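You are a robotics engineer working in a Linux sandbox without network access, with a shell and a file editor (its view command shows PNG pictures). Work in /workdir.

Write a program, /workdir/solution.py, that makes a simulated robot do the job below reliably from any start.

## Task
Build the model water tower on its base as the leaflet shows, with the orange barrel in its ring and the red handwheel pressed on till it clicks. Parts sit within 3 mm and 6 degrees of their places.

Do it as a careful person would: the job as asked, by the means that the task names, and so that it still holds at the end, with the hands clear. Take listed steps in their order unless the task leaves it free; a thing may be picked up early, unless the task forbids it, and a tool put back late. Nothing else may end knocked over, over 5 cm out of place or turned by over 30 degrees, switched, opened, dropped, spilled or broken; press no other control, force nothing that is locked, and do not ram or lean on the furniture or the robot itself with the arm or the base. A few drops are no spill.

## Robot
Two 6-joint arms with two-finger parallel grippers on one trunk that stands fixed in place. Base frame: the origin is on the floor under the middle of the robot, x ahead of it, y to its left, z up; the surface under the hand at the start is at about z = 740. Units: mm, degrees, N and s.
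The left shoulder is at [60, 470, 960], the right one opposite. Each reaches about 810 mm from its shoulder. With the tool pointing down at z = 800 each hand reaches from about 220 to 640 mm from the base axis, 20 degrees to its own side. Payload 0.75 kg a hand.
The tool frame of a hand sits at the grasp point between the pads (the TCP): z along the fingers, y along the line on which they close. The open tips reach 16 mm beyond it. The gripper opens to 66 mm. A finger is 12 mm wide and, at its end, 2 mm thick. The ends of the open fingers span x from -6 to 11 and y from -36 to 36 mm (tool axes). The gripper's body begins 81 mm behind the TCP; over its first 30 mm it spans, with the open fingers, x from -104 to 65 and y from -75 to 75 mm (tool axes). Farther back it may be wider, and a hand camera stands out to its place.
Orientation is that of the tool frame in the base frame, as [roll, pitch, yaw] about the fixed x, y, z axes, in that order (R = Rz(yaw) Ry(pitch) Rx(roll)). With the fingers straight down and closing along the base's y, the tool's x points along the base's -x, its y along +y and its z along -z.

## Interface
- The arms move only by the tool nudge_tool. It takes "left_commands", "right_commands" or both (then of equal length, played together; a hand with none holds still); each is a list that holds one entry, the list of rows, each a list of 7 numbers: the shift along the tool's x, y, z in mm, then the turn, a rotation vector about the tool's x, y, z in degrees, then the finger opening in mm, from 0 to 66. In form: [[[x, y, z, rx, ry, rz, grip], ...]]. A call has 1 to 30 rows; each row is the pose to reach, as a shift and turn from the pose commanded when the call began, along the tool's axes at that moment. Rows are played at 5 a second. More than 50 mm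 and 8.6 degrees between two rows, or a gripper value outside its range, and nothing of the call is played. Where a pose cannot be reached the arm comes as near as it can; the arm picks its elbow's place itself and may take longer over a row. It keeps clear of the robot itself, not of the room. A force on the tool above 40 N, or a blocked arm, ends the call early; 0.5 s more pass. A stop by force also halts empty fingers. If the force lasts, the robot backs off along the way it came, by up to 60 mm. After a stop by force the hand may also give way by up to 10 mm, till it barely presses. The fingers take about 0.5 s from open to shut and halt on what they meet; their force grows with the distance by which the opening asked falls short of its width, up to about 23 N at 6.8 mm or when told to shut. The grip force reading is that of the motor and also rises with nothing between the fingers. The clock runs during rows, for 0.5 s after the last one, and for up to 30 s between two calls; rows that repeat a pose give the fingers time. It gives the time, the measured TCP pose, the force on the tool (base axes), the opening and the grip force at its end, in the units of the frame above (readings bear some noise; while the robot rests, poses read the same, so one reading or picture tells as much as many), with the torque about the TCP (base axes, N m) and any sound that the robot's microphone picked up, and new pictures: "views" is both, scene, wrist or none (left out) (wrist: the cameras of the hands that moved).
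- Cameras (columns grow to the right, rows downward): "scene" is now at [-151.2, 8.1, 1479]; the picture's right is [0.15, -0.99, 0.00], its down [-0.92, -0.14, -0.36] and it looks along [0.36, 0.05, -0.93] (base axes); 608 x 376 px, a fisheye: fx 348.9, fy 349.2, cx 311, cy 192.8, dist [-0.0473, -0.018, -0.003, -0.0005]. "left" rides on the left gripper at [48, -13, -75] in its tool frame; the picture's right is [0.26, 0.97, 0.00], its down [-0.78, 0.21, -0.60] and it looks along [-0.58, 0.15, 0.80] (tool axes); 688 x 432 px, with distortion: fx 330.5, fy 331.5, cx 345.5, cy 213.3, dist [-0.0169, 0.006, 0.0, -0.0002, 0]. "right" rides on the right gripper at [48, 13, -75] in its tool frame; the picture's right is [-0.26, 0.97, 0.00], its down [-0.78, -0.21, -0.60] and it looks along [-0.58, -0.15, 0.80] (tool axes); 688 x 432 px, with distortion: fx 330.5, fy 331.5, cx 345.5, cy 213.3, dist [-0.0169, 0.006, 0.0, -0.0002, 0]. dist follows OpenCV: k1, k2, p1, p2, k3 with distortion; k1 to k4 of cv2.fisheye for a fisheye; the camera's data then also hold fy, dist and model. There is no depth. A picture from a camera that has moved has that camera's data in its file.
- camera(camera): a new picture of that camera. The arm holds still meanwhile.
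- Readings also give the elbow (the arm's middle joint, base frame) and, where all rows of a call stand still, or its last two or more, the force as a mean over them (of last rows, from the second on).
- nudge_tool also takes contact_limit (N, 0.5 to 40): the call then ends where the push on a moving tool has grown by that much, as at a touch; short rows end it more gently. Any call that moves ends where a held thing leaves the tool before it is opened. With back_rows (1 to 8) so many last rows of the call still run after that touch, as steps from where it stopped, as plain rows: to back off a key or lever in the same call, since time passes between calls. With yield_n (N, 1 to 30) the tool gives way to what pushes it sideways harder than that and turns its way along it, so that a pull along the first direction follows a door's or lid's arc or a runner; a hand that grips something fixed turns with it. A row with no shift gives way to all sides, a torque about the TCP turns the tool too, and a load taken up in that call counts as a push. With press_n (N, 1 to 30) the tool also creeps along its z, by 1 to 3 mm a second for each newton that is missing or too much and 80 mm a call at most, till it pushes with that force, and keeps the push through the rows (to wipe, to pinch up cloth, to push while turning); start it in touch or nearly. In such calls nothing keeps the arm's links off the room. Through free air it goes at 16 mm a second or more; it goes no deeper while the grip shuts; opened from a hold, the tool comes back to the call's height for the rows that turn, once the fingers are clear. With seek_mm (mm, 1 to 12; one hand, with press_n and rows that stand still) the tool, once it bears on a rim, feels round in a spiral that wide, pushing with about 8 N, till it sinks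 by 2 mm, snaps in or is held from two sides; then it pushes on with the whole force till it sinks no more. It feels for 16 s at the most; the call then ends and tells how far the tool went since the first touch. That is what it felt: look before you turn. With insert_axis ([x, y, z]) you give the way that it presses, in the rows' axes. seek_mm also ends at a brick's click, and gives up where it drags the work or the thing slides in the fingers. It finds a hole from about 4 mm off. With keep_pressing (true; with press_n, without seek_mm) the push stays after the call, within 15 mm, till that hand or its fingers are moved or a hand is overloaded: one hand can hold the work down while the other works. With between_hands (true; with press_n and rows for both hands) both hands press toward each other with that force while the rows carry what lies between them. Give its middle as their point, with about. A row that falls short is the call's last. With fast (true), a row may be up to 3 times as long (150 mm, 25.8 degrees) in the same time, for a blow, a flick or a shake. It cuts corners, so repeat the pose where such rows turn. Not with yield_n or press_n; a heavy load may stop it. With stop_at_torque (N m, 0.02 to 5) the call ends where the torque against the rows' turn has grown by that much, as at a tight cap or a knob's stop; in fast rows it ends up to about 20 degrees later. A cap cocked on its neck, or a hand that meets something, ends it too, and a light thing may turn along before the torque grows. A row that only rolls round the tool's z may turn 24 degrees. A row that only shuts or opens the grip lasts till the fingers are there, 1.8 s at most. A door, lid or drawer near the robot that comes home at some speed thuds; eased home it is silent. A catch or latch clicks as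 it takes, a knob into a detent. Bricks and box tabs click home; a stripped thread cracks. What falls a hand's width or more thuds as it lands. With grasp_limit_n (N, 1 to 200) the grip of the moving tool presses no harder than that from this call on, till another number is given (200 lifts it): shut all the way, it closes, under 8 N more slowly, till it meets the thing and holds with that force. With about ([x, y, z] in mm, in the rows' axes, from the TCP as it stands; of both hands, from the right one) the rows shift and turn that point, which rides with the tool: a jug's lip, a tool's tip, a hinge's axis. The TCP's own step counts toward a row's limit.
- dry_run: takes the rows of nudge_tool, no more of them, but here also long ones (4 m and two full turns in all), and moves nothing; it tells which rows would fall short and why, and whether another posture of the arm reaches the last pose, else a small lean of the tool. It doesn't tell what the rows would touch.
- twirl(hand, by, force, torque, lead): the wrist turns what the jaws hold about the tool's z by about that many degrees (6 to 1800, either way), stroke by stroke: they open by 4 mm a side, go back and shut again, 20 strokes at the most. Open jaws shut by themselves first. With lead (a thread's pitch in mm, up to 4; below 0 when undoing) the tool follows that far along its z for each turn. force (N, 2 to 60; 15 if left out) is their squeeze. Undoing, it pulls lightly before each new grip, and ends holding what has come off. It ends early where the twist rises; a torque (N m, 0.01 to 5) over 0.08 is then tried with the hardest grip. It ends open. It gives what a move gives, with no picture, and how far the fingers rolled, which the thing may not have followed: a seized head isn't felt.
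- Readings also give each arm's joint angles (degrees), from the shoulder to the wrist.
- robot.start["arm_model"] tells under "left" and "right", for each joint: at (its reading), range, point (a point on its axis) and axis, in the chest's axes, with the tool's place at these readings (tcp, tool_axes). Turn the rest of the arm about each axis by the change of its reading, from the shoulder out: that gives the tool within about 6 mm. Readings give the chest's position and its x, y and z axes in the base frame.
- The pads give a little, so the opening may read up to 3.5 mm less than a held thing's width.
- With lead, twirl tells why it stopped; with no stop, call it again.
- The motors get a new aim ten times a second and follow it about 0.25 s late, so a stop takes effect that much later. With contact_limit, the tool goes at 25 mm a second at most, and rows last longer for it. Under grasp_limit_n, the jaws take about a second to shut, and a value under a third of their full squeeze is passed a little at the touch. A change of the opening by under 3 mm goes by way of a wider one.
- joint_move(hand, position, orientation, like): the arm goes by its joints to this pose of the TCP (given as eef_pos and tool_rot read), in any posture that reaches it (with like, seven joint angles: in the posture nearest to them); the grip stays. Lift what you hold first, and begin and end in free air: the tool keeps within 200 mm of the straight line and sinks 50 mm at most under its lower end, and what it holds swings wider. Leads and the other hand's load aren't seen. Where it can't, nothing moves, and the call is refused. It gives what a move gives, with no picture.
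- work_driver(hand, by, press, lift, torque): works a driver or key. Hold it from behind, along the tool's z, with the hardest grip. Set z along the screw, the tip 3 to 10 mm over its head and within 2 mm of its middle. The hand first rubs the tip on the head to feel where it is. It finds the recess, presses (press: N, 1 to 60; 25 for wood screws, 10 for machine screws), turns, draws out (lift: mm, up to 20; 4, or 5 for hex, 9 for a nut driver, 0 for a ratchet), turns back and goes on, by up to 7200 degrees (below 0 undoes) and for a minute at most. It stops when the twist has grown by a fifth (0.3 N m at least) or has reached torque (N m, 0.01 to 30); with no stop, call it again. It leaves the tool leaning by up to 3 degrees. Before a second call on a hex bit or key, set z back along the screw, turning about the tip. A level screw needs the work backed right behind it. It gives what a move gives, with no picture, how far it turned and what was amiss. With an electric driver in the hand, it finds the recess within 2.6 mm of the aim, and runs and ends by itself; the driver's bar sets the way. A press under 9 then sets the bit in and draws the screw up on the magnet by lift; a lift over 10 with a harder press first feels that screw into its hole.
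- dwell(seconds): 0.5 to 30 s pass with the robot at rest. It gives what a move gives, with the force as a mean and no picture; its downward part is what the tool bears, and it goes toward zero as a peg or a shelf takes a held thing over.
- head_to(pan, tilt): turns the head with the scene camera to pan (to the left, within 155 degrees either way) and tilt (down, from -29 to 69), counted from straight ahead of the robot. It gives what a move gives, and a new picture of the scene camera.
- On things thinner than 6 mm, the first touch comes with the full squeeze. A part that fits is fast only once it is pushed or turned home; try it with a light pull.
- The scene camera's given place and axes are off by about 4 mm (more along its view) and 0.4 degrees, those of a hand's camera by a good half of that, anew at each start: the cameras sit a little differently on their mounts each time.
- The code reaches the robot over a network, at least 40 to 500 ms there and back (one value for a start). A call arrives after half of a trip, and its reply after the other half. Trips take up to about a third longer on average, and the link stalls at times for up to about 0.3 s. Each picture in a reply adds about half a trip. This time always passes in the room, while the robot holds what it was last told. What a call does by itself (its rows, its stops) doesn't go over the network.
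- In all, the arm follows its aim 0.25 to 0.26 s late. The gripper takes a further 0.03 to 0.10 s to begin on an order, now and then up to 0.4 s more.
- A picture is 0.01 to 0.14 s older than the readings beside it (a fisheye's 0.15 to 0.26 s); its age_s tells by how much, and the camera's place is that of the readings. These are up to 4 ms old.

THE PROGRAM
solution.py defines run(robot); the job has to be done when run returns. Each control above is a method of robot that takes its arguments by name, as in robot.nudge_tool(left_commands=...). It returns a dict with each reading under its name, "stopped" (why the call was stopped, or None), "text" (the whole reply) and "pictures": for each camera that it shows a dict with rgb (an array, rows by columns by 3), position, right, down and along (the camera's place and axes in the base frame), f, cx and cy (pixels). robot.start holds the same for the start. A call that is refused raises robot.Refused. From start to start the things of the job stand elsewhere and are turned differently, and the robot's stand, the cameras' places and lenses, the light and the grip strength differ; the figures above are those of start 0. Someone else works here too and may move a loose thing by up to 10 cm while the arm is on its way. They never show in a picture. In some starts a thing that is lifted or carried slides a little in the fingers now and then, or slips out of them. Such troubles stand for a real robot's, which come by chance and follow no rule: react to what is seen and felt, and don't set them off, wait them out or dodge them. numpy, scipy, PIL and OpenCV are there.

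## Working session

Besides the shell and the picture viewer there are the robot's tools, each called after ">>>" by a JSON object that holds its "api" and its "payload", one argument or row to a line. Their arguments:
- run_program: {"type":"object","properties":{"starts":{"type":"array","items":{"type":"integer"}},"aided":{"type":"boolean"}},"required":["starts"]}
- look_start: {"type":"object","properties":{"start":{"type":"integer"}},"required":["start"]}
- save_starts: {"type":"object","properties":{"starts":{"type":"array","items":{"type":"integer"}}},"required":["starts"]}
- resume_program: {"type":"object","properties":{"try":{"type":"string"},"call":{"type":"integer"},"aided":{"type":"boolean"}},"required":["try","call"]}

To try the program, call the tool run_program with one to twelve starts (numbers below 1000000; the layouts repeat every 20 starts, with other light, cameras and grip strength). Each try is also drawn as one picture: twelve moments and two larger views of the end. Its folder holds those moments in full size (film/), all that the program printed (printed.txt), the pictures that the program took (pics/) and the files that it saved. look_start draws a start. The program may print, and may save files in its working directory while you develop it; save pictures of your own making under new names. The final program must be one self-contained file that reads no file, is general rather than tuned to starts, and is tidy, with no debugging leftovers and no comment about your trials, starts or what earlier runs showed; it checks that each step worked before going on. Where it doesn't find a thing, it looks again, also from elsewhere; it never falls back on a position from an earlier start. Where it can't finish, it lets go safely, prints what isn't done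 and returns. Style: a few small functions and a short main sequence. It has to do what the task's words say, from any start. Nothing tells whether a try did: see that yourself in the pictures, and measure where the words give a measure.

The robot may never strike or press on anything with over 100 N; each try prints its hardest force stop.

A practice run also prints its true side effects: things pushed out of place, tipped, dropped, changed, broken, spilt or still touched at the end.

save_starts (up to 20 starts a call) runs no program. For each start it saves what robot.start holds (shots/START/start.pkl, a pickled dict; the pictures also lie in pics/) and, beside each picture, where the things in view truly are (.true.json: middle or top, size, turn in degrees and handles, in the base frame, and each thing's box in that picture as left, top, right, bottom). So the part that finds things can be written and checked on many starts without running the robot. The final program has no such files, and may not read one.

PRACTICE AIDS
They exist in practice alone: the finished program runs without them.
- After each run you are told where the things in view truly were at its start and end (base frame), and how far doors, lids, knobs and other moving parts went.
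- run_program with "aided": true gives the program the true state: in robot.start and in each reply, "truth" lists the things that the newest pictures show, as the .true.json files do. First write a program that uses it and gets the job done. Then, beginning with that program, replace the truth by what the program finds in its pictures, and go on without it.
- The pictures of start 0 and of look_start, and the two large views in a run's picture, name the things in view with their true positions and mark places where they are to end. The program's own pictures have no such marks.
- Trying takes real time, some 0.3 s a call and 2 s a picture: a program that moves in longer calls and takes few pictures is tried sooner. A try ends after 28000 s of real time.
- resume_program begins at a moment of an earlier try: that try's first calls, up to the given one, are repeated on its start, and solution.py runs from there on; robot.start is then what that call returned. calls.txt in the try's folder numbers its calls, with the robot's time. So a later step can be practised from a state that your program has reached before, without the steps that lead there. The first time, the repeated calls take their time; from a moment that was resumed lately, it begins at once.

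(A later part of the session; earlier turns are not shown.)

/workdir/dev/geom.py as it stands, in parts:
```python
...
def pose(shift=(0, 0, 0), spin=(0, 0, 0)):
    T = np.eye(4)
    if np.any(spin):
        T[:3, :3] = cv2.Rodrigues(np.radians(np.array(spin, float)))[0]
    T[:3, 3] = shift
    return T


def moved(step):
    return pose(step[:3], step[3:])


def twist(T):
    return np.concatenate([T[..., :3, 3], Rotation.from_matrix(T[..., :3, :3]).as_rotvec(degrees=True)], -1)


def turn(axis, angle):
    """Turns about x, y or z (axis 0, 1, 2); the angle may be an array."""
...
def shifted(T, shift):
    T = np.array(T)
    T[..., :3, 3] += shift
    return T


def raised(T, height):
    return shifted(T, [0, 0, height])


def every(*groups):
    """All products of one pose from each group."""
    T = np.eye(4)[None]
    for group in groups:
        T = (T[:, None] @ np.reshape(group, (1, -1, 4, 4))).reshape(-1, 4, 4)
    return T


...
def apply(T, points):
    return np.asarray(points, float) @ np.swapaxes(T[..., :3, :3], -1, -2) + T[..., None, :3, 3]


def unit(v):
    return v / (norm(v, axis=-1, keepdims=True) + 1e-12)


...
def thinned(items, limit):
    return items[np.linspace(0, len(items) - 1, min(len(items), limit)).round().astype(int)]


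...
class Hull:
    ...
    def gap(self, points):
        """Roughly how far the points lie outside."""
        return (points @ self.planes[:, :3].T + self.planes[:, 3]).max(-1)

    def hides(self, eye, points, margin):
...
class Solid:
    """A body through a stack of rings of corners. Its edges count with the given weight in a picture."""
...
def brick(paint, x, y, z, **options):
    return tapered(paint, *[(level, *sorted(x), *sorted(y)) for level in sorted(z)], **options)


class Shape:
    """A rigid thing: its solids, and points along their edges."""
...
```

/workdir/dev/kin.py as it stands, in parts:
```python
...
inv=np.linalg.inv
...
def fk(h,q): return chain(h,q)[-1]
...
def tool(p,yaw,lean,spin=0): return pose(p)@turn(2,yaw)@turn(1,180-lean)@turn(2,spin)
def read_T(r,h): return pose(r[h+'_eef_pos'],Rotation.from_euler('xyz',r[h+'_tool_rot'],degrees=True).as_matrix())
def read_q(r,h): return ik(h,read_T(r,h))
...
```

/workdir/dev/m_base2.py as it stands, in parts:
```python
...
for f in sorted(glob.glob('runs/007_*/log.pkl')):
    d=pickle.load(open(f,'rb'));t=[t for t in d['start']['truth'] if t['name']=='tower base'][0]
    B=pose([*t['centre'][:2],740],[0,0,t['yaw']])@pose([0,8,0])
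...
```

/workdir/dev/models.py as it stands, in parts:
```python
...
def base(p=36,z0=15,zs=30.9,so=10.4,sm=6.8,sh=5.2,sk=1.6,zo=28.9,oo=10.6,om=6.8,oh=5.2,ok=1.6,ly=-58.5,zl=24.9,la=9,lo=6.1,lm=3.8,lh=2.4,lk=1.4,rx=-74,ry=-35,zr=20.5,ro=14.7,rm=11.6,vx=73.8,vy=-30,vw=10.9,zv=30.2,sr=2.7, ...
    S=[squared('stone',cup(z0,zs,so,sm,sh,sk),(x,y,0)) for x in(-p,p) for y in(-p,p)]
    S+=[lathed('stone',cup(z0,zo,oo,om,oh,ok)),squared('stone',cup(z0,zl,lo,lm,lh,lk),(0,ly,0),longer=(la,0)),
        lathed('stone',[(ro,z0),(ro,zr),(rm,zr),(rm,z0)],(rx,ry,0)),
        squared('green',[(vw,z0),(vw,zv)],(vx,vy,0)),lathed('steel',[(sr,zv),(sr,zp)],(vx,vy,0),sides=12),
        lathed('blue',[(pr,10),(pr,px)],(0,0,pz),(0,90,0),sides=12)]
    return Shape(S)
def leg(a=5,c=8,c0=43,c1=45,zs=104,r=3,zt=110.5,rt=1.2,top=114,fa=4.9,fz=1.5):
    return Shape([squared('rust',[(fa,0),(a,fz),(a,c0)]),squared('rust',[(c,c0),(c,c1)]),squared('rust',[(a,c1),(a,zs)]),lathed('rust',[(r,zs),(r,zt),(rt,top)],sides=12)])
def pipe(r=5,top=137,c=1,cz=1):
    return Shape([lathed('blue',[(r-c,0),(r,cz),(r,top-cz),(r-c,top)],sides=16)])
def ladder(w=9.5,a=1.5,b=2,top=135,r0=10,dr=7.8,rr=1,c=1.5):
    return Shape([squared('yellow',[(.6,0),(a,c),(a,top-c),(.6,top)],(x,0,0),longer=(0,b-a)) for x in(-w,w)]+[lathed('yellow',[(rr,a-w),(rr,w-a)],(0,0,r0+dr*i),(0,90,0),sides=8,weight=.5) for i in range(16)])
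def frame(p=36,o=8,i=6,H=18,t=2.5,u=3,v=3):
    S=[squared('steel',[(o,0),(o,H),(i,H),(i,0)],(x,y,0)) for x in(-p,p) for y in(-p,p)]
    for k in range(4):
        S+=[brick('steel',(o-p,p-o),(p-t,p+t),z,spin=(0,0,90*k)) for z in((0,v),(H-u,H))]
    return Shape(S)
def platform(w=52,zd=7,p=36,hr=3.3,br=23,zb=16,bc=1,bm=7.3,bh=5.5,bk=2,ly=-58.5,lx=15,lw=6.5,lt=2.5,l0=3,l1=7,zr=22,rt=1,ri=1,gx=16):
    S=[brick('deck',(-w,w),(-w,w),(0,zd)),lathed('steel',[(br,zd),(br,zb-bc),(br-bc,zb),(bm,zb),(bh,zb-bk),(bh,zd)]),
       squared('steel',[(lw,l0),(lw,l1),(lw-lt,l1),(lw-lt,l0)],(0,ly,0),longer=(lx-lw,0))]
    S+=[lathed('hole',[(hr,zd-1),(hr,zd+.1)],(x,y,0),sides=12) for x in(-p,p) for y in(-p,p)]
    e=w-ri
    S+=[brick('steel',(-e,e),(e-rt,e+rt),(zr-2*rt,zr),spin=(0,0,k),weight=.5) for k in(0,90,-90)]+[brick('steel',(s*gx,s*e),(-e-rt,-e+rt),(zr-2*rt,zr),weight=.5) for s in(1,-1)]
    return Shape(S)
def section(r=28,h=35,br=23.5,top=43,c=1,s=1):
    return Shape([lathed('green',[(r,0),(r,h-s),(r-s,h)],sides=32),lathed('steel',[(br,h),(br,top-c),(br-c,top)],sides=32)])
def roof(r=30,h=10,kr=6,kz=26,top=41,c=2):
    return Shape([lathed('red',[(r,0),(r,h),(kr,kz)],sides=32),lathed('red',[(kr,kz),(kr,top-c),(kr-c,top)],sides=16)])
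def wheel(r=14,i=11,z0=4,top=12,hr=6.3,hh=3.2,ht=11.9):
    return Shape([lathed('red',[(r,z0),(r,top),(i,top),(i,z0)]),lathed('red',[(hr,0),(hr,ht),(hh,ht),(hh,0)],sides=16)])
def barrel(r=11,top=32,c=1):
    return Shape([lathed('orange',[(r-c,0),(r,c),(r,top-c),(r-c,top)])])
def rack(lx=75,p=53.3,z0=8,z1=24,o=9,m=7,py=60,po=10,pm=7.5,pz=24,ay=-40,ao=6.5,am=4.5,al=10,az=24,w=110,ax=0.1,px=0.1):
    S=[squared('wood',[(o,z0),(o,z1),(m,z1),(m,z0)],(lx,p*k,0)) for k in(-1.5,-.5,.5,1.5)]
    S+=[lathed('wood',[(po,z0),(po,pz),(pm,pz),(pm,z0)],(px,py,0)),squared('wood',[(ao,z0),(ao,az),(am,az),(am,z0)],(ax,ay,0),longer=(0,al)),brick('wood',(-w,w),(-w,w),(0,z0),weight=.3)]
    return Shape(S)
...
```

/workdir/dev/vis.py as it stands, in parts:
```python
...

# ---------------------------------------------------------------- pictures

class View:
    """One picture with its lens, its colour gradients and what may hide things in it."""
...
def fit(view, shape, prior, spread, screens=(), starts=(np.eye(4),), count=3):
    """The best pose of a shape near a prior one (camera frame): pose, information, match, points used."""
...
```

View /workdir/dev/v/a.png

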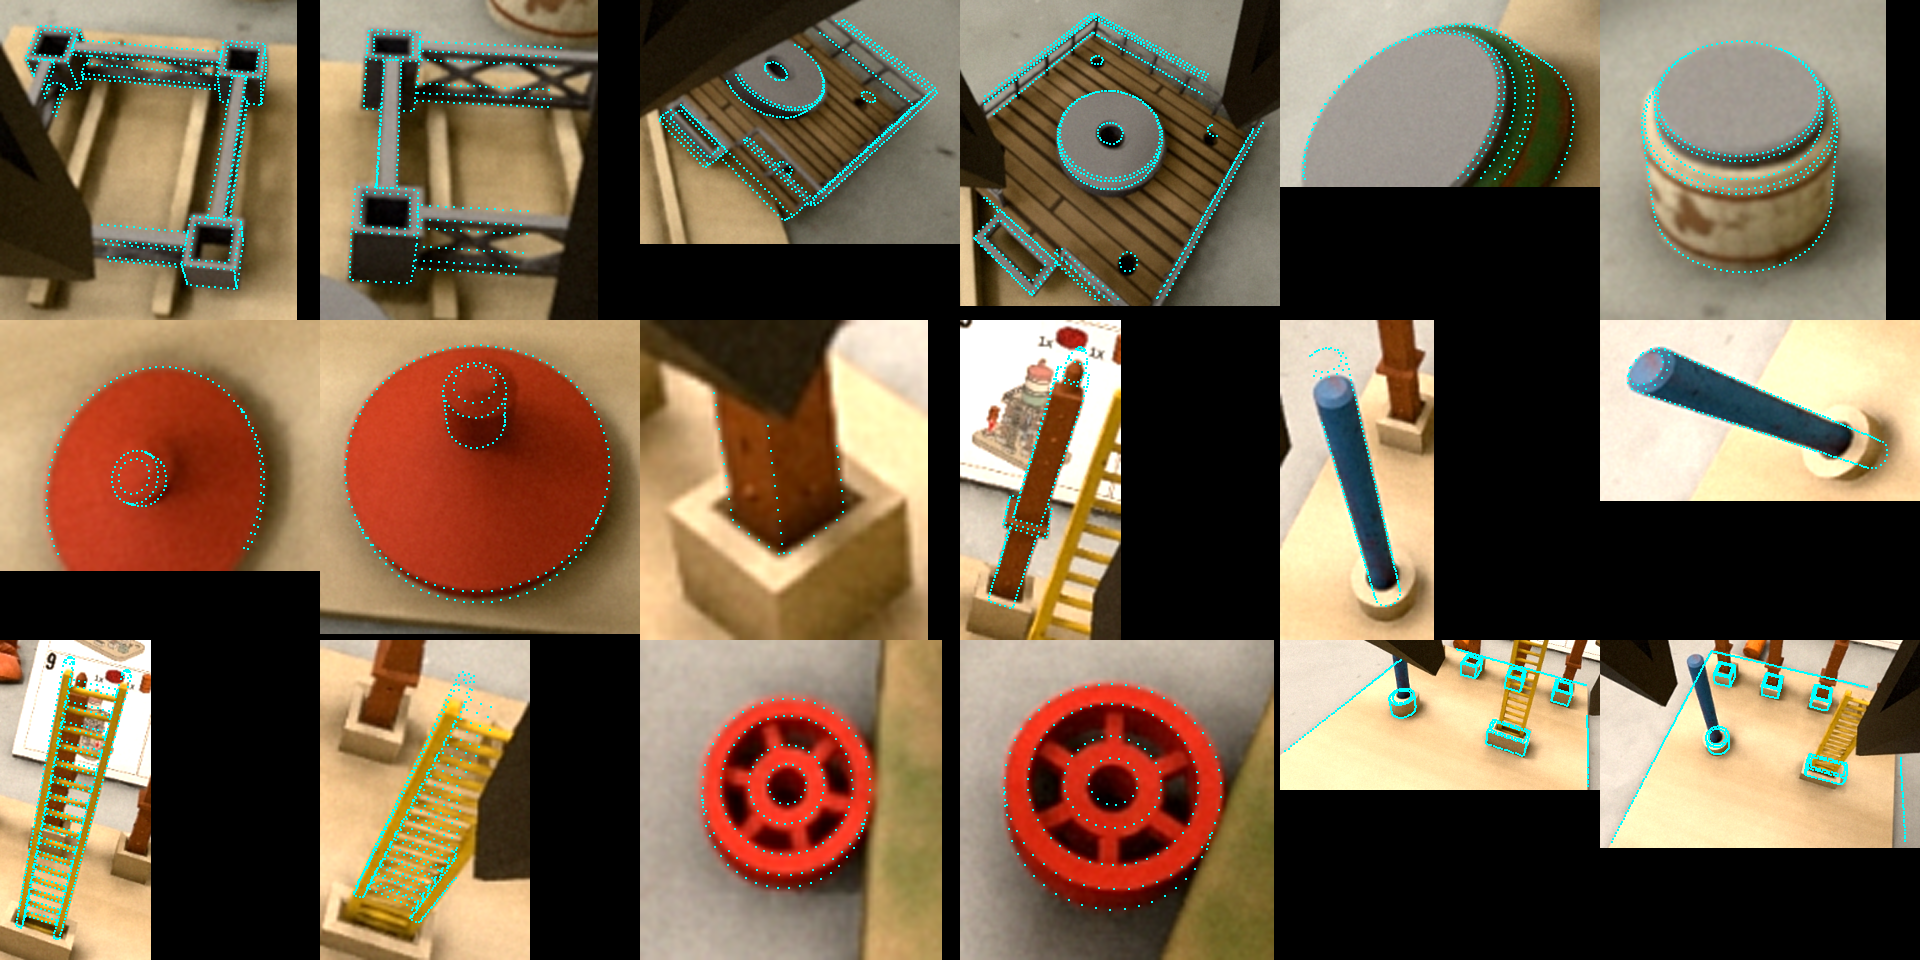

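```bash
cd /workdir/dev; cat > arm.py <<'E'
from geom import *


# ---------------------------------------------------------------- the arms

HANDS = ('left', 'right')
OTHER = {'left': 'right', 'right': 'left'}
SHOULDER = {'left': (60, 470, 960), 'right': (60, -470, 960)}
UPPER_ARM, FOREARM, WRIST = (59.55, 0, 300), 300, 199.7
LINKS = [(2, (0, 0, 0)), (1, UPPER_ARM), (1, (0, 0, FOREARM)), (2, (0, 0, 0)), (1, (0, 0, 0)), (2, (0, 0, WRIST))]
LOWEST = np.array([-100, -85, 22, -130, 12, -168])
HIGHEST = np.array([100, 64, 150, 130, 119, 168])
MOUNT = {'left': pose((47.8, -12.65, -74.5), (-31.15, -23.97, 72.4)),
         'right': pose((47.8, 12.65, -74.5), (-25.7, -33.35, 100.76))}
OPEN = 66


def joint_frames(hand, q):
    """The frames of the six joints, and the tool's."""
    T, frames = pose(SHOULDER[hand]), []
    for j, (axis, link) in enumerate(LINKS):
        frames.append(T @ turn(axis, q[..., j]))
        T = frames[-1] @ pose(link)
    return frames + [T]


def forward(hand, q):
    return joint_frames(hand, q)[-1]


def inverse(hand, T):
    """Joint angles for tool poses; NaN where they are out of reach."""
    x, y, z = np.moveaxis(T[..., :3, 3] - WRIST * T[..., :3, 2] - SHOULDER[hand], -1, 0)
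    upper, crank = norm(UPPER_ARM), np.arctan2(UPPER_ARM[0], UPPER_ARM[2])
    with np.errstate(invalid='ignore'):
        bend = np.arccos((x * x + y * y + z * z - upper ** 2 - FOREARM ** 2) / (2 * upper * FOREARM))
    waist = np.arctan2(y, x)
    lift = np.arctan2(np.hypot(x, y), z) - np.arctan2(FOREARM * np.sin(bend), upper + FOREARM * np.cos(bend))
    M = turn(1, -np.degrees(lift + bend)) @ turn(2, -np.degrees(waist)) @ T
    return np.degrees(np.stack([waist, lift - crank, bend + crank, np.arctan2(M[..., 1, 2], M[..., 0, 2]),
                                np.arccos(np.clip(M[..., 2, 2], -1, 1)), np.arctan2(M[..., 2, 1], -M[..., 2, 0])], -1))


def pointing(yaw, lean):
    """Tool orientations that point down and, by the lean, toward the yaw."""
    return every(turn(2, yaw), turn(1, 180 - np.asarray(lean)))


def strain(q):
    """How awkward postures are; infinite beyond the joints' ranges."""
    margin = np.nan_to_num(np.minimum(q - LOWEST, HIGHEST - q), nan=-1)
    cost = (np.maximum(0, 1 - margin / [20, 12, 30, 60, 20, 30]) ** 2).sum(-1)
    return np.where(margin.min(-1) < 0, np.inf, cost)


def gravity_load(hand, q):
    """The torque of the arm's weight on each joint, in N m."""
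    frames = joint_frames(hand, q)
    shoulder, elbow, wrist = (frames[j][..., :3, 3] for j in (1, 2, 3))
    masses = [(1, (shoulder + elbow) / 2, 1.0), (2, (elbow + wrist) / 2, 1.1), (5, wrist + 90 * frames[5][..., :3, 2], 1.0)]
    return np.stack([sum(np.cross(frames[j][..., :3, axis], at - frames[j][..., :3, 3])[..., 2] * -0.0098 * mass
                         for link, at, mass in masses if link >= j) for j, (axis, _) in enumerate(LINKS)], -1)


def friction_band(hand, q):
    """The middle and the half width of the band in which each joint comes to rest off its command."""
    load = gravity_load(hand, q)
    return load * [0, 0.15, 0.10, 0, 0, 0], abs(load) * [0, 0.12, 0.09, 0, 0, 0] + [0.15, 0, 0, 0.1, 0.15, 0.1]


# ---------------------------------------------------------------- the hand

FINGER_TIP = [(8.5, 35.4, 16), (-1.4, 35.4, 16), (-1.4, 32.9, 16), (8.5, 32.8, 16)]
FINGER_KNEE = [(20, 59, -42), (-21.6, 57, -42), (-21.6, 38.4, -42), (18.9, 40, -42)]
FINGER_ROOT = [(31, 62, -50), (-25, 62, -50), (-25, 39, -50), (31, 40, -50)]
FINGER_FOOT = [(25, 62, -85), (-28, 62, -85), (-28, 40, -85), (25, 40, -85)]
HAND_BODY = [((-22, 22), (-75, 75), (-111, -81)), ((-25, 25), (-30, 30), (-220, -111)),
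             ((22, 65), (-22, 22), (-100, -64)), ((-104, -25), (-25, 25), (-155, -105))]


def finger_rings(opening, *sections):
    rings = np.add(sections, [0, (opening - OPEN) / 2, 0])
    return rings, (rings * [1, -1, 1])[:, ::-1]


def finger_shape():
    shape = Shape([Solid('dark', rings) for rings in finger_rings(OPEN, FINGER_KNEE, FINGER_TIP)], 1.0)
    shape.weight *= shape.points[:, 2] > -40
    return shape


@lru_cache(None)
def finger_hulls(opening):
    return [Hull(rings.reshape(-1, 3)) for sections in ((FINGER_KNEE, FINGER_TIP), (FINGER_FOOT, FINGER_ROOT, FINGER_KNEE))
            for rings in finger_rings(opening, *sections)]


BODY_HULLS = [brick('dark', *sides).hull for sides in HAND_BODY]


@lru_cache(None)
def hand_balls(opening):
    """Balls (x, y, z, radius) that fill the hand; those of its body have some room to spare."""
    sections = np.array([FINGER_FOOT, FINGER_ROOT, FINGER_KNEE, FINGER_TIP])
    balls = []
    for z in (14.7, 11.5, 7.5, 2.5, -4, -12, -22, -35, -52, -72):
        ring = np.array([[np.interp(z, sections[:, 0, 2], sections[:, k, i]) for i in (0, 1)] for k in range(4)])
        (x0, y0), (x1, y1) = ring.min(0), ring.max(0)
        r = (y1 - y0) / 2
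        balls += [(x, side * (y0 + r + (opening - OPEN) / 2), z, r) for side in (1, -1)
                  for x in np.linspace(x0 + r, x1 - r, int(np.ceil((x1 - x0) / (2 * r))))]
    for sides in HAND_BODY:
        r = np.ptp(sides, axis=1).min() / 2
        axes = [np.linspace(low + r, high - r, int(np.ceil((high - low) / (2 * r)))) for low, high in sides]
        balls += [(*at, r + 7) for at in product(*axes)]
    return np.array(balls)


def arm_balls(hand, q, carried):
    """The balls that the tool carries and those of the forearm, in the base frame, for many postures."""
    frames = joint_frames(hand, q)
    forearm = np.c_[np.zeros((5, 2)), np.linspace(0, -240, 5)]
    return (np.concatenate([apply(frames[-1], carried[:, :3]), apply(frames[3], forearm)], -2),
            np.r_[carried[:, 3], [42] * 5])
E
sed -i '1i from functools import lru_cache\nfrom itertools import product\n' geom.py
cat > belief.py <<'E'
from arm import *


# ---------------------------------------------------------------- what is known, and how well

SAG = np.array([0, 0.1, 0.2, 1, 1, 0])
JITTER = np.array([0.25, 0.25, 0.25, 0.08, 0.08, 0.05])


def adjoint(T):
    """Maps a small step of the frame T to the same motion of the frame in which T is given."""
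    A = np.kron(np.eye(2), T[:3, :3])
    A[:3, 3:] = np.radians(np.cross(T[:3, 3], T[:3, :3].T).T)
    return A


class Belief:
    """A Kalman filter over a tree of poses, and over the errors of the arms' joint readings."""

    def __init__(self):
        self.parent, self.value, self.slot, self.joints = {}, {}, {}, {}
        self.cov = np.zeros((0, 0))
        for hand in HANDS:
            self.set(hand + ' joints', None, np.zeros(6), [0.9, 0.8, 0.8, 2.6, 2, 2.8])
            self.set(hand + ' sag', None, np.zeros(6), [0, 0.3, 0.6, 0.2, 0.2, 0])
            self.set(hand, None, np.eye(4), JITTER)
            self.set(hand + ' eye', hand, MOUNT[hand], [1.8, 1.8, 2.2, 0.2, 0.2, 0.2])

    def set(self, name, parent, value, spread):
        """Starts afresh with one entry; the spread is a covariance or six standard deviations."""
        if name not in self.slot:
            self.slot[name] = slice(len(self.cov), len(self.cov) + 6)
            self.cov = np.pad(self.cov, (0, 6))
        self.parent[name], self.value[name] = parent, value
        self.cov[self.slot[name]] = self.cov[:, self.slot[name]] = 0
        self.loosen(name, spread)

    def loosen(self, name, spread):
        self.cov[self.slot[name], self.slot[name]] += spread if np.ndim(spread) == 2 else np.diag(np.square(spread))

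    def read(self, hand, joints):
        """Takes a new reading. What was learnt about the arm's error at its last posture fades."""
        travel = norm(joints - self.joints.get(hand, joints))
        self.joints[hand] = joints
        if travel > 0.02:
            keep = 0.9 * np.exp(-travel / 15)
            self.value[hand] = moved(keep * twist(self.value[hand]))
            self.cov[self.slot[hand]] *= keep
            self.cov[:, self.slot[hand]] *= keep
            self.loosen(hand, JITTER * np.sqrt(1 - keep ** 2))
            self.loosen(hand + ' joints', np.array([1, 1, 1, 2, 2, 2]) * 0.001 * np.sqrt(travel))

    def joint_error(self, hand, q):
        return self.value[hand + ' joints'] + self.value[hand + ' sag'] * SAG * gravity_load(hand, q)

    def posture(self, hand):
        return self.joints[hand] + self.joint_error(hand, self.joints[hand])

    def where(self, name):
        if name in HANDS:
            return forward(name, self.posture(name)) @ self.value[name]
        return np.eye(4) if name is None else self.where(self.parent[name]) @ self.value[name]

    def between(self, frame, name):
        return inv(self.where(frame)) @ self.where(name)

    def jacobian(self, name, frame):
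        """How each entry moves the named thing, as a step of the given frame."""
        J, back = np.zeros((6, len(self.cov))), inv(frame)
        while name is not None:
            J[:, self.slot[name]] = adjoint(back @ self.where(name))
            if name in HANDS:
                frames = joint_frames(name, self.posture(name))
                axes = np.array([adjoint(back @ F)[:, 3 + axis] for F, (axis, _) in zip(frames, LINKS)]).T
                J[:, self.slot[name + ' joints']] = axes
                J[:, self.slot[name + ' sag']] = axes * SAG * gravity_load(name, self.joints[name])
            name = self.parent[name]
        return J

    def doubt(self, frame, name):
        """The covariance of a thing's pose as seen from a frame, and its Jacobian."""
        at = self.where(name)
        J = self.jacobian(name, at) - self.jacobian(frame, at)
        return J @ self.cov @ J.T + np.diag([0.1, 0.1, 0.1, 0.06, 0.06, 0.06]) ** 2, J

    def update(self, frame, name, T, information):
        """Takes in a fit that began from the belief and ended at T."""
        spread, J = self.doubt(frame, name)
        gain = self.cov @ J.T @ inv(spread)
        step = gain @ twist(inv(self.between(frame, name)) @ T)
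        self.cov -= gain @ (spread - inv(inv(spread) + information)) @ gain.T
        self.cov = (self.cov + self.cov.T) / 2
        for key, value in self.value.items():
            part = step[self.slot[key]]
            self.value[key] = value + part if value.ndim == 1 else value @ moved(part)
E
cd /workdir; python - <<'E'
import sys;sys.path.insert(0,'dev')
from belief import *
import kin,fric
q=np.array([20,30,60,20,50,-40.])
print(abs(forward('left',q)-kin.fk('left',q)).max(),inverse('left',forward('left',q)),gravity_load('left',q),fric.load('left',q),len(hand_balls(66)))
B=Belief();B.read('left',q);B.set('x',None,pose([400,0,740],[0,0,30]),[1]*6)
S,J=B.doubt('left eye','x');T0=B.between('left eye','x');N=[]
for k,s in B.slot.items():
    for i in range(6):
        v=B.value[k];d=np.eye(6)[i]*1e-4;B.value[k]=v+d if v.ndim==1 else v@moved(d);N.append(twist(inv(T0)@B.between('left eye','x'))/1e-4);B.value[k]=v
print(abs(np.array(N).T-J).max())
E
```

```text
0.0 [ 20.  30.  60.  20.  50. -40.] [ 0.   10.26  5.12 -0.23  0.53  0.  ] [ 0.   10.26  5.12 -0.23  0.53  0.  ] 86
9.98299465138075e-06
```

```bash
cd /workdir/dev; cat > kit.py <<'E'
from belief import *
import models as m


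class Thing:
    def __init__(self, shape, bulk=None):
        self.shape = shape
        self.hulls = bulk or shape.hulls


def _base():
    S = m.base().solids
    return Shape(S + [brick('ground', (-100, 100), (-81, 66), (0, 15), weight=0)])


def _frame():
    return m.frame(), m.frame().hulls[:4] + [brick('', (-28, 28), (33.5, 38.5), (0, 18), spin=(0, 0, 90 * k)).hull for k in range(4)]


THINGS = {'base': Thing(_base()), 'rack': Thing(m.rack()), 'frame': Thing(*_frame()), 'platform': Thing(m.platform()),
          'pipe': Thing(m.pipe()), 'ladder': Thing(m.ladder(), [brick('', (-11, 11), (-2, 2), (0, 135)).hull]),
          'green': Thing(m.section()), 'cream': Thing(m.section()), 'roof': Thing(m.roof()), 'wheel': Thing(m.wheel()),
          'barrel': Thing(m.barrel()), **{f'leg {i}': Thing(m.leg()) for i in (1, 2, 3, 4)},
          'leaflet': Thing(Shape([brick('', (-210, 210), (-96, 96), (0, 265))], 10))}
E
cat > cell.py <<'E'
from kit import *
from vis import *


# ---------------------------------------------------------------- keeping clear

TABLE = 740
ROOM = [brick('dark', (-300, 195), (-700, 700), (700, 840)).hull, brick('dark', (0, 900), (-900, -690), (700, 1300)).hull]
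FOREARM_HULL = brick('dark', (-30, 30), (-30, 30), (-260, 30)).hull
FAR = 30


class Trouble(Exception):
    """A step didn't go as it should."""


def clearance(scene, centres, radii):
    """The least gap between each set of balls and the table or the hulls of a scene, up to FAR."""
    gaps = np.minimum(centres[..., 2] - TABLE - radii, FAR)
    radii = np.broadcast_to(radii, gaps.shape)
    for hulls, T in scene:
        corners = apply(T, np.vstack([hull.corners for hull in hulls]))
        near = np.maximum(corners.min(0) - centres, centres - corners.max(0)).max(-1) - radii < FAR
        if near.any():
            local = apply(inv(T), centres[near])
            gaps[near] = np.minimum(gaps[near], np.min([hull.gap(local) for hull in hulls], 0) - radii[near])
    return gaps.min(-1)


def arm_scene(hand, q, opening):
    frames = joint_frames(hand, q)
    return [(BODY_HULLS + finger_hulls(round(opening)), frames[-1]), ([FOREARM_HULL], frames[3])]


def stepped(hand, corners, length, angle):
    """Postures along straight lines between the corners, no farther apart than that; the first is left out."""
    path = []
    for start, end in zip(corners, corners[1:]):
        T = forward(hand, np.linspace(start, end, 5))
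        steps = twist(inv(T[:-1]) @ T[1:])
        count = 4 * max(norm(steps[:, :3], axis=1).max() / length, norm(steps[:, 3:], axis=1).max() / angle)
        path += list(np.linspace(start, end, int(count) + 2)[1:])
    return np.array(path)


def park_posture(hand):
    return inverse(hand, shifted(pointing(0, 5)[0], np.add(SHOULDER[hand], (240, 0, 120)) * [1, 0.85, 1]))


# ---------------------------------------------------------------- the robot and its room

class Cell:
    def __init__(self, robot):
        self.robot, self.belief = robot, Belief()
        self.known, self.command, self.width, self.reply = [], {}, {}, None
        self.grip = dict.fromkeys(HANDS, OPEN)
        self.trim = {hand: np.zeros((2, 6)) for hand in HANDS}
        self.take(robot.start)

    def take(self, reply):
        self.reply = reply
        for hand in HANDS:
            T = pose(reply[hand + '_eef_pos'], Rotation.from_euler('xyz', reply[hand + '_tool_rot'], True).as_rotvec(True))
            self.belief.read(hand, inverse(hand, T))
            self.width[hand] = reply[hand + '_gripper_width']

    def put(self, name, parent, T, spread):
        self.belief.set(name, parent, T, spread)
        self.known += [name] * (name not in self.known)

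    def where(self, name):
        return self.belief.where(name)

    def held(self, hand):
        return [name for name in self.known if self.belief.parent[name] == hand]

    def scene(self, without=()):
        """The hulls of the things and of the arms, each group with its pose."""
        things = [(THINGS[name].hulls, self.where(name)) for name in self.known
                  if name not in without and self.belief.parent[name] not in without]
        return things + [part for hand in HANDS if hand not in without
                         for part in arm_scene(hand, self.belief.posture(hand), self.width[hand])]

    def room_for(self, hand, q, scene, opening=None, loaded=True):
        """The clearance of an arm, and of what it holds, in each of the postures."""
        balls = [hand_balls(round(opening or self.width[hand]))]
        for name in self.held(hand) if loaded else ():
            points = apply(self.belief.value[name], thinned(THINGS[name].shape.points, 80))
            balls.append(np.c_[points, np.ones(len(points))])
        return clearance(scene + [(ROOM, np.eye(4))], *arm_balls(hand, q, np.vstack(balls)))

    # moving

    def restart(self, hand):
        """Gives the arm a known command that holds it where it is."""
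        q = self.belief.joints[hand]
        self.command[hand] = q - friction_band(hand, q)[0]
        T = forward(hand, self.command[hand])
        self.take(self.robot.joint_move(hand=hand, position=T[:3, 3].tolist(),
                                        orientation=Rotation.from_matrix(T[:3, :3]).as_euler('xyz', True).tolist()))

    def play(self, hand, commands, look=False, **options):
        """Sends joint commands as rows of nudge_tool."""
        commands = stepped(hand, [self.command[hand], *commands], 46, 8)
        for first in range(0, len(commands), 30):
            batch = commands[first:first + 30]
            rows = twist(inv(forward(hand, self.command[hand])) @ forward(hand, batch))
            views = {'views': 'wrist'} if look and first + 30 >= len(commands) else {}
            rows = np.c_[rows, np.full(len(rows), self.grip[hand])]
            self.take(self.robot.nudge_tool(**{hand + '_commands': [rows.tolist()]}, **views, **options))
            self.command[hand] = batch[-1]
            stopped = self.reply['stopped']
            if stopped:
                self.restart(hand)
                raise Trouble(f'the {hand} arm was stopped: {stopped}')

    def follow(self, hand, path, look=False, free=True):
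        """Leads the arm through true postures, each joint along the leading edge of its friction band.

        In the end the command relaxes to the band's middle, where the joints don't creep."""
        wanted = path - self.belief.joint_error(hand, path)
        middle, half = friction_band(hand, wanted)
        steps = np.diff(np.vstack([self.belief.joints[hand], wanted]), axis=0)
        way = np.sign(steps) * (abs(steps) > 0.012)
        for i in range(1, len(way)):
            way[i] = np.where(way[i], way[i], way[i - 1])
        rest = wanted - middle + self.trim[hand][0]
        edge = rest + way * np.maximum(half + self.trim[hand][1], 0)
        self.play(hand, [*edge, edge[-1], edge[-1], rest[-1]], look)
        miss = np.clip(wanted[-1] - self.belief.joints[hand], -0.6, 0.6)
        if free:
            self.trim[hand] = 0.95 * self.trim[hand] + [0.4 * miss * abs(way[-1]), 0.3 * miss * way[-1]]

    def posture_for(self, hand, T):
        q = inverse(hand, T @ inv(self.belief.value[hand]))
        if np.isnan(q).any() or (q < LOWEST - 5).any() or (q > HIGHEST + 4).any():
            raise Trouble(f'the {hand} arm cannot reach far enough')
        return q

    def slide(self, hand, T, step=12, **options):
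        """Moves the tool along a straight line."""
        start = self.where(hand)
        way = twist(inv(start) @ T)
        count = int(max(norm(way[:3]) / step, norm(way[3:]) / 4)) + 1
        poses = np.array([start @ moved(way * (i + 1) / count) for i in range(count)])
        self.follow(hand, self.posture_for(hand, poses), **options)

    def is_clear(self, hand, corners, scene):
        path = np.vstack([corners[0], stepped(hand, corners, 12, 4)])
        gaps = self.room_for(hand, path, scene)
        covered = np.r_[0, np.cumsum(norm(np.diff(forward(hand, path)[:, :3, 3], axis=0), axis=1))]
        wanted = np.minimum(gaps[0] + 0.15 * covered, gaps[-1] + 0.15 * (covered[-1] - covered))
        return (gaps > np.minimum(wanted, 20) - 2).all()

    def route(self, hand, goal):
        """Corners of a clear way to a posture: straight, or by way of higher postures."""
        scene, start = self.scene([hand]), self.belief.posture(hand)

        def ways_out(q):
            T = forward(hand, q)
            home = unit(np.subtract(SHOULDER[hand], T[:3, 3]) * [1, 1, 0])
            above = [inverse(hand, shifted(raised(T, up), back * home)) for up, back in
                     ((50, 0), (60, 50), (120, 20), (130, 90), (200, 60), (200, 150))]
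            above += [q - [0, lift, -bend, 0, 0, 0] for lift, bend in ((8, 0), (16, 4), (28, 10))]
            return [[]] + [[via] for via in above if np.isfinite(strain(via)) and self.is_clear(hand, [q, via], scene)]

        if self.is_clear(hand, [start, goal], scene):
            return [start, goal]
        routes = [[start, *out, *middle, *back, goal] for out, middle, back in
                  product(ways_out(start), ([], [park_posture(hand)]), ways_out(goal))]
        for corners in sorted(routes, key=lambda r: norm(np.diff(r, axis=0) * [3, 3, 2, 1, 1, 0.5], axis=1).sum()):
            if self.is_clear(hand, corners, scene):
                return corners
        raise Trouble(f'no clear way for the {hand} arm')

    def travel(self, hand, goal, look=False):
        corners, path = self.route(hand, goal), []
        for start, end in zip(corners, corners[1:]):
            line = np.vstack([start, stepped(hand, [start, end], 40, 7.5)])
            path += [0.6 * line[0] + 0.4 * line[1], *line[1:-1], 0.3 * line[-2] + 0.7 * line[-1], line[-1]]
        self.follow(hand, np.array(path), look)

    def park(self, hand):
        if abs(self.belief.posture(hand) - park_posture(hand)).max() > 8:
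            self.travel(hand, park_posture(hand))

    def make_room(self, hand, postures):
        """Parks the other arm if it is in the way of these postures."""
        other = OTHER[hand]
        if self.room_for(hand, postures, arm_scene(other, self.belief.posture(other), self.width[other])).min() < FAR - 5:
            self.park(other)

    def set_grip(self, hand, opening, look=False):
        self.grip[hand] = opening
        self.play(hand, [self.command[hand]] * 3, look)

    # seeing

    def picture(self, camera):
        pictures = self.reply.get('pictures', {})
        view = View(pictures.pop(camera) if camera in pictures else self.robot.camera(camera=camera)['pictures'][camera])
        view.eye = camera + ' eye'
        return view

    def screens(self, eye, without):
        back = inv(self.where(eye))
        own = self.belief.parent[eye]
        screens = [(hulls, back @ T, 1.0) for hulls, T in self.scene([without, own])]
        if own in HANDS:
            screens += [(finger_hulls(round(self.width[own])), back @ self.where(own), 1.0)]
        return screens

    def measure(self, view, name):
        """Fits a thing near where it is believed to be. None: not in view; False: not there."""
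        prior, spread = self.belief.between(view.eye, name), self.belief.doubt(view.eye, name)[0]
        T, information, match, count = fit(view, THINGS[name].shape, prior, spread, self.screens(view.eye, name))
        self.last = match, count
        if count < 30:
            return None
        if match < 0.3:
            return False
        self.belief.update(view.eye, name, T, information)
        return True

    def measure_mount(self, view, hand):
        """Learns from the open fingers how the camera sits on the hand."""
        prior, spread = self.belief.between(view.eye, hand), self.belief.doubt(view.eye, hand)[0]
        T, information, match, _ = fit(view, finger_shape(), prior, spread, starts=[pose((0, 0, z)) for z in (-3, 0, 3)])
        self.last = match, twist(inv(prior) @ T)
        if match > 0.45:
            self.belief.update(view.eye, hand, T, information / 4)


# ---------------------------------------------------------------- viewpoints

GAZE = unit(np.array([0, -0.2, 1]))
VIEW_TURNS = every(pointing(np.arange(0, 360, 20), [0, 12, 24, 36, 48, 60, 72]), turn(2, [0, 40, -40, 90, -90]))


def in_sight(eye, points, scene):
    """Which points a hand's camera at that pose has between its open fingers, with nothing before them."""
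    x, y, z = apply(inv(eye), points).T
    seen = (abs(y) < 0.6 * z) & ((abs(x) < 0.3 * z) | (y < -0.3 * z) & (abs(x) < 0.9 * z))
    for hulls, T in scene:
        back = inv(T)
        for hull in hulls:
            seen &= ~hull.hides((back @ eye)[:3, 3], apply(back, points), -0.5)
    return seen


def viewpoint(cell, hand, points, scene, distance=170, elevation=45, unlike=(), hiding=None):
    """The best posture from which a hand's camera sees the points, and from other sides than the unlike ones."""
    eyes = VIEW_TURNS @ MOUNT[hand]
    sights = np.tile(eyes[:, :3, :3] @ GAZE, (3, 1))
    reach = np.repeat([distance, 1.3 * distance, 1.8 * distance], len(eyes))
    tools = shifted(np.tile(VIEW_TURNS, (3, 1, 1)), points.mean(0) - reach[:, None] * sights - np.tile(eyes[:, :3, 3], (3, 1)))
    q = inverse(hand, tools)
    cost = (strain(q) + 2.5 * (reach / distance - 1) + ((np.degrees(np.arcsin(-sights[:, 2])) - elevation) / 25) ** 2
            + np.nan_to_num(abs(q - cell.belief.posture(hand)).max(1)) / 200)
    for sight in unlike:
        cost += 3 * np.exp(-(norm(sights - sight, axis=1) / 0.5) ** 2)
    order = np.argsort(cost)[:min(np.isfinite(cost).sum(), 400)]
    order = order[cell.room_for(hand, q[order], scene, OPEN) > 22] if len(order) else order
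    best = np.inf, None
    for i in order[:60]:
        if cost[i] < best[0]:
            seen = in_sight(tools[i] @ MOUNT[hand], points, scene if hiding is None else hiding).mean()
            best = min(best, (cost[i] + 8 * (1 - seen) if seen > 0.3 else np.inf, q[i]), key=lambda b: b[0])
    return best[1]
E
cat > ../solution.py <<'E'
import sys,pickle,time; sys.path.insert(0,'/workdir/dev')
from cell import *
cv2.setNumThreads(1)
NAMES={'tower base':'base','girder board':'rack','grey brace frame':'frame','tower platform':'platform','blue standpipe':'pipe','yellow model ladder':'ladder','green tank section':'green','cream tank section':'cream','red tank roof':'roof','red handwheel':'wheel','orange model barrel':'barrel','water tower leaflet':'leaflet'}
def from_truth(c,truth):
    n=0
    for t in truth:
        name=NAMES.get(t['name'])
        if t['name']=='tower leg': n+=1;name=f'leg {n}'
        if name is None or name in c.known: continue
        T=pose(t['centre'],[0,0,t['yaw']+(90 if name=='rack' else 0)])
        if name=='barrel' and t['tilt']>60: T=T@turn(0,90)
        T=T@pose([0,{'base':8,'platform':6.5}.get(name,0),-t['size'][2]/2]);k=t['tilt']%90+.3
        c.put(name,None,T,[1.5,1.5,.5+k/5,k,k,1] if name!='rack' else [1,1,.3,.2,.2,.5])
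def run(robot):
    c=Cell(robot);log=[];moves=[];truths=[robot.start['truth']]
    f0=c.follow
    def follow(hand,path,look=False,free=True):
        q0=c.belief.joints[hand].copy();w=path[-1]-c.belief.joint_error(hand,path[-1]);tr=c.trim[hand].copy();p=path[max(len(path)-3,0)]
        f0(hand,path,look,free);moves.append(dict(h=hand,q0=q0,w=w,q=c.belief.joints[hand].copy(),trim=tr,n=len(path),last=path[-1]-p))
    c.follow=follow
    def snap(h,tag):
        r=c.reply;p=dict(r['pictures'][h]);truths.append(r['truth']);v=c.picture(h)
        log.append(dict(h=h,tag=tag,pic=p,q={k:c.belief.joints[k].copy() for k in HANDS},width=dict(c.width),t=r['time_s']));return v
    for h in HANDS:
        c.measure_mount(snap(h,'start'),h);print(h,c.last)
        c.restart(h);c.park(h)
    c.take(robot.head_to(pan=0,tilt=48));snap('scene','scene');from_truth(c,truths[-1]);from_truth(c,truths[0])
    def look(h,name,unlike,**k):
        pts=apply(c.where(name),thinned(THINGS[name].shape.points,30))
        q=viewpoint(c,h,pts,c.scene(HANDS),unlike=unlike,hiding=c.scene([*HANDS,name]),**k)
        if q is None: print('no view',name);return
        c.make_room(h,q[None]);c.travel(h,q,True);v=snap(h,name);from_truth(c,truths[-1])
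        unlike.append(c.where(h+' eye')[:3,:3]@GAZE);c.measure(v,'base')
        log[-1]['belief']=pickle.dumps(c.belief)
    try:
        for h in HANDS:
            u=[]
            for e in (60,45,35,70,45): look(h,'base',u,distance=200,elevation=e)
            for i in range(8):
                d=np.random.RandomState(i).randn(3)*[1.5,1.5,3][i%3];T=shifted(c.where(h),d)
                for k in range(2): c.slide(h,T)
            for name in (['rack','leg 1','leg 3','pipe','ladder','wheel','barrel'] if h=='left' else ['frame','platform','green','cream','roof']):
                if name not in c.known: continue
                u=[]
                for e in ((55,30) if name!='rack' else (55,40,30)): look(h,name,u,distance={'rack':270,'wheel':130,'barrel':130,'roof':150,'green':150,'cream':150}.get(name,170),elevation=e)
            look(h,'base',[],distance=200)
            c.park(h)
    except Trouble as e: print(e)
    pickle.dump(dict(log=log,moves=moves,truths=truths,belief=c.belief),open('log.pkl','wb'));print('cpu',time.process_time())
E
cd /workdir; cat > /tmp/t.py <<'E'
import sys,pickle,time;sys.path.insert(0,'/workdir');sys.path.insert(0,'/workdir/dev')
from solution import *
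np.set_printoptions(precision=2,suppress=True)
class R: pass
E=[]
for s in range(20):
    r=R();r.start=pickle.load(open(f'shots/{s}/start.pkl','rb'));c=Cell(r)
    for h in HANDS: c.measure_mount(c.picture(h),h);E.append(np.r_[c.last[0],c.last[1]])
E=np.array(E);print(E[::2].mean(0),E[1::2].mean(0),E.std(0),E[:,0].min())
import json
tr=json.load(open('shots/19/pics/000_scene.true.json'))['things'];from_truth(c,tr);print(c.known)
for h in HANDS:
    print(park_posture(h));t=time.time();print(np.array(c.route(h,park_posture(h))))
    for name in c.known:
        t=time.time();pts=apply(c.where(name),thinned(THINGS[name].shape.points,30))
        q=viewpoint(c,h,pts,c.scene(HANDS),hiding=c.scene([*HANDS,name]));t1=time.time()
        try: n=len(c.route(h,q)) if q is not None else None
        except Trouble as e: n=e
        print(h,name,q,round(t1-t,2),n,round(time.time()-t1,2))
E
python /tmp/t.py
```

```text
[ 0.73  0.3  -0.19  0.73  0.05 -0.29 -0.  ] [ 0.66  0.22  0.13  0.29  0.09 -0.33 -0.05] [0.05 1.76 1.47 2.27 0.09 0.12 0.12] 0.5931544942932878
['base', 'leg 1', 'leg 2', 'leg 3', 'leg 4', 'frame', 'platform', 'pipe', 'ladder', 'green', 'cream', 'roof', 'barrel']
[-17.57 -23.66 109.78   1.51  89.1  -17.53]
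[[ 40.51   3.96 101.57  -0.03  76.6   40.4 ]
 [-17.57 -23.66 109.78   1.51  89.1  -17.53]]
left base [-48.15  38.02  86.07 -19.16  21.58 -62.45] 0.17 3 0.11
left leg 1 [ -2.9   30.57  85.3  -25.56  69.31  67.35] 0.05 2 0.01
left leg 2 [ -1.08  27.16 104.87 -61.17  56.35  28.88] 0.05 2 0.01
left leg 3 [-27.13  28.    85.07   1.8   55.04  81.99] 0.05 2 0.01
left leg 4 [-48.76  30.91  90.61  43.45  52.81  -4.14] 0.05 3 0.08
left frame [-56.86  62.25  45.68 -34.41  31.12 -43.65] 0.02 3 0.09
left platform None 0.0 None 0.0
left pipe [ -6.19  18.3  105.41 -27.64  61.02  68.41] 0.06 2 0.01
left ladder [-18.79  28.49  85.08 -24.66  72.97  69.9 ] 0.04 3 0.06
left green [-58.69  48.59  71.98 -59.21  34.83  -5.52] 0.03 3 0.22
left cream [-72.61  60.18  44.59  19.35  29.33  64.46] 0.01 no clear way for the left arm 1.27
left roof None 0.0 None 0.0
left barrel [  0.52  58.29  55.05 -47.56  81.92  24.25] 0.06 2 0.01
[ 17.57 -23.66 109.78  -1.51  89.1   17.53]
[[ 50.82  10.61  80.8   -0.15  89.24  50.72]
 [ 17.57 -23.66 109.78  -1.51  89.1   17.53]]
right base [ 57.74  52.2   53.69 -24.93  70.54  -4.58] 0.09 2 0.01
right leg 1 [54.62 55.72 44.48 46.39 30.84 34.63] 0.01 2 0.01
right leg 2 [51.33 44.67 65.78 63.96 27.55 13.57] 0.01 2 0.01
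right leg 3 [47.85 55.92 53.26 63.34 31.04 12.93] 0.01 2 0.01
right leg 4 [46.5  50.69 52.85 39.06 40.62 34.48] 0.02 2 0.01
right frame [ 55.59  38.26  86.95 -33.29  74.99  40.27] 0.08 2 0.01
right platform [ 13.55  28.73  99.45 -23.84  33.79  11.38] 0.07 2 0.01
right pipe [61.97 50.79 40.91 19.55 43.43 63.25] 0.01 2 0.01
right ladder [61.2  56.34 45.15 -1.75 30.53 92.31] 0.02 2 0.01
right green [ 65.37  40.68  80.73 -19.51  89.5   60.99] 0.04 2 0.0
right cream [ 50.03  28.2  104.1  -17.33  80.34  67.99] 0.04 2 0.0
right roof [ 18.61  30.48 103.43 -23.62  75.91  60.59] 0.04 2 0.01
right barrel [ 54.19  57.59  58.18 -68.16  13.22 -15.17] 0.01 2 0.01
```

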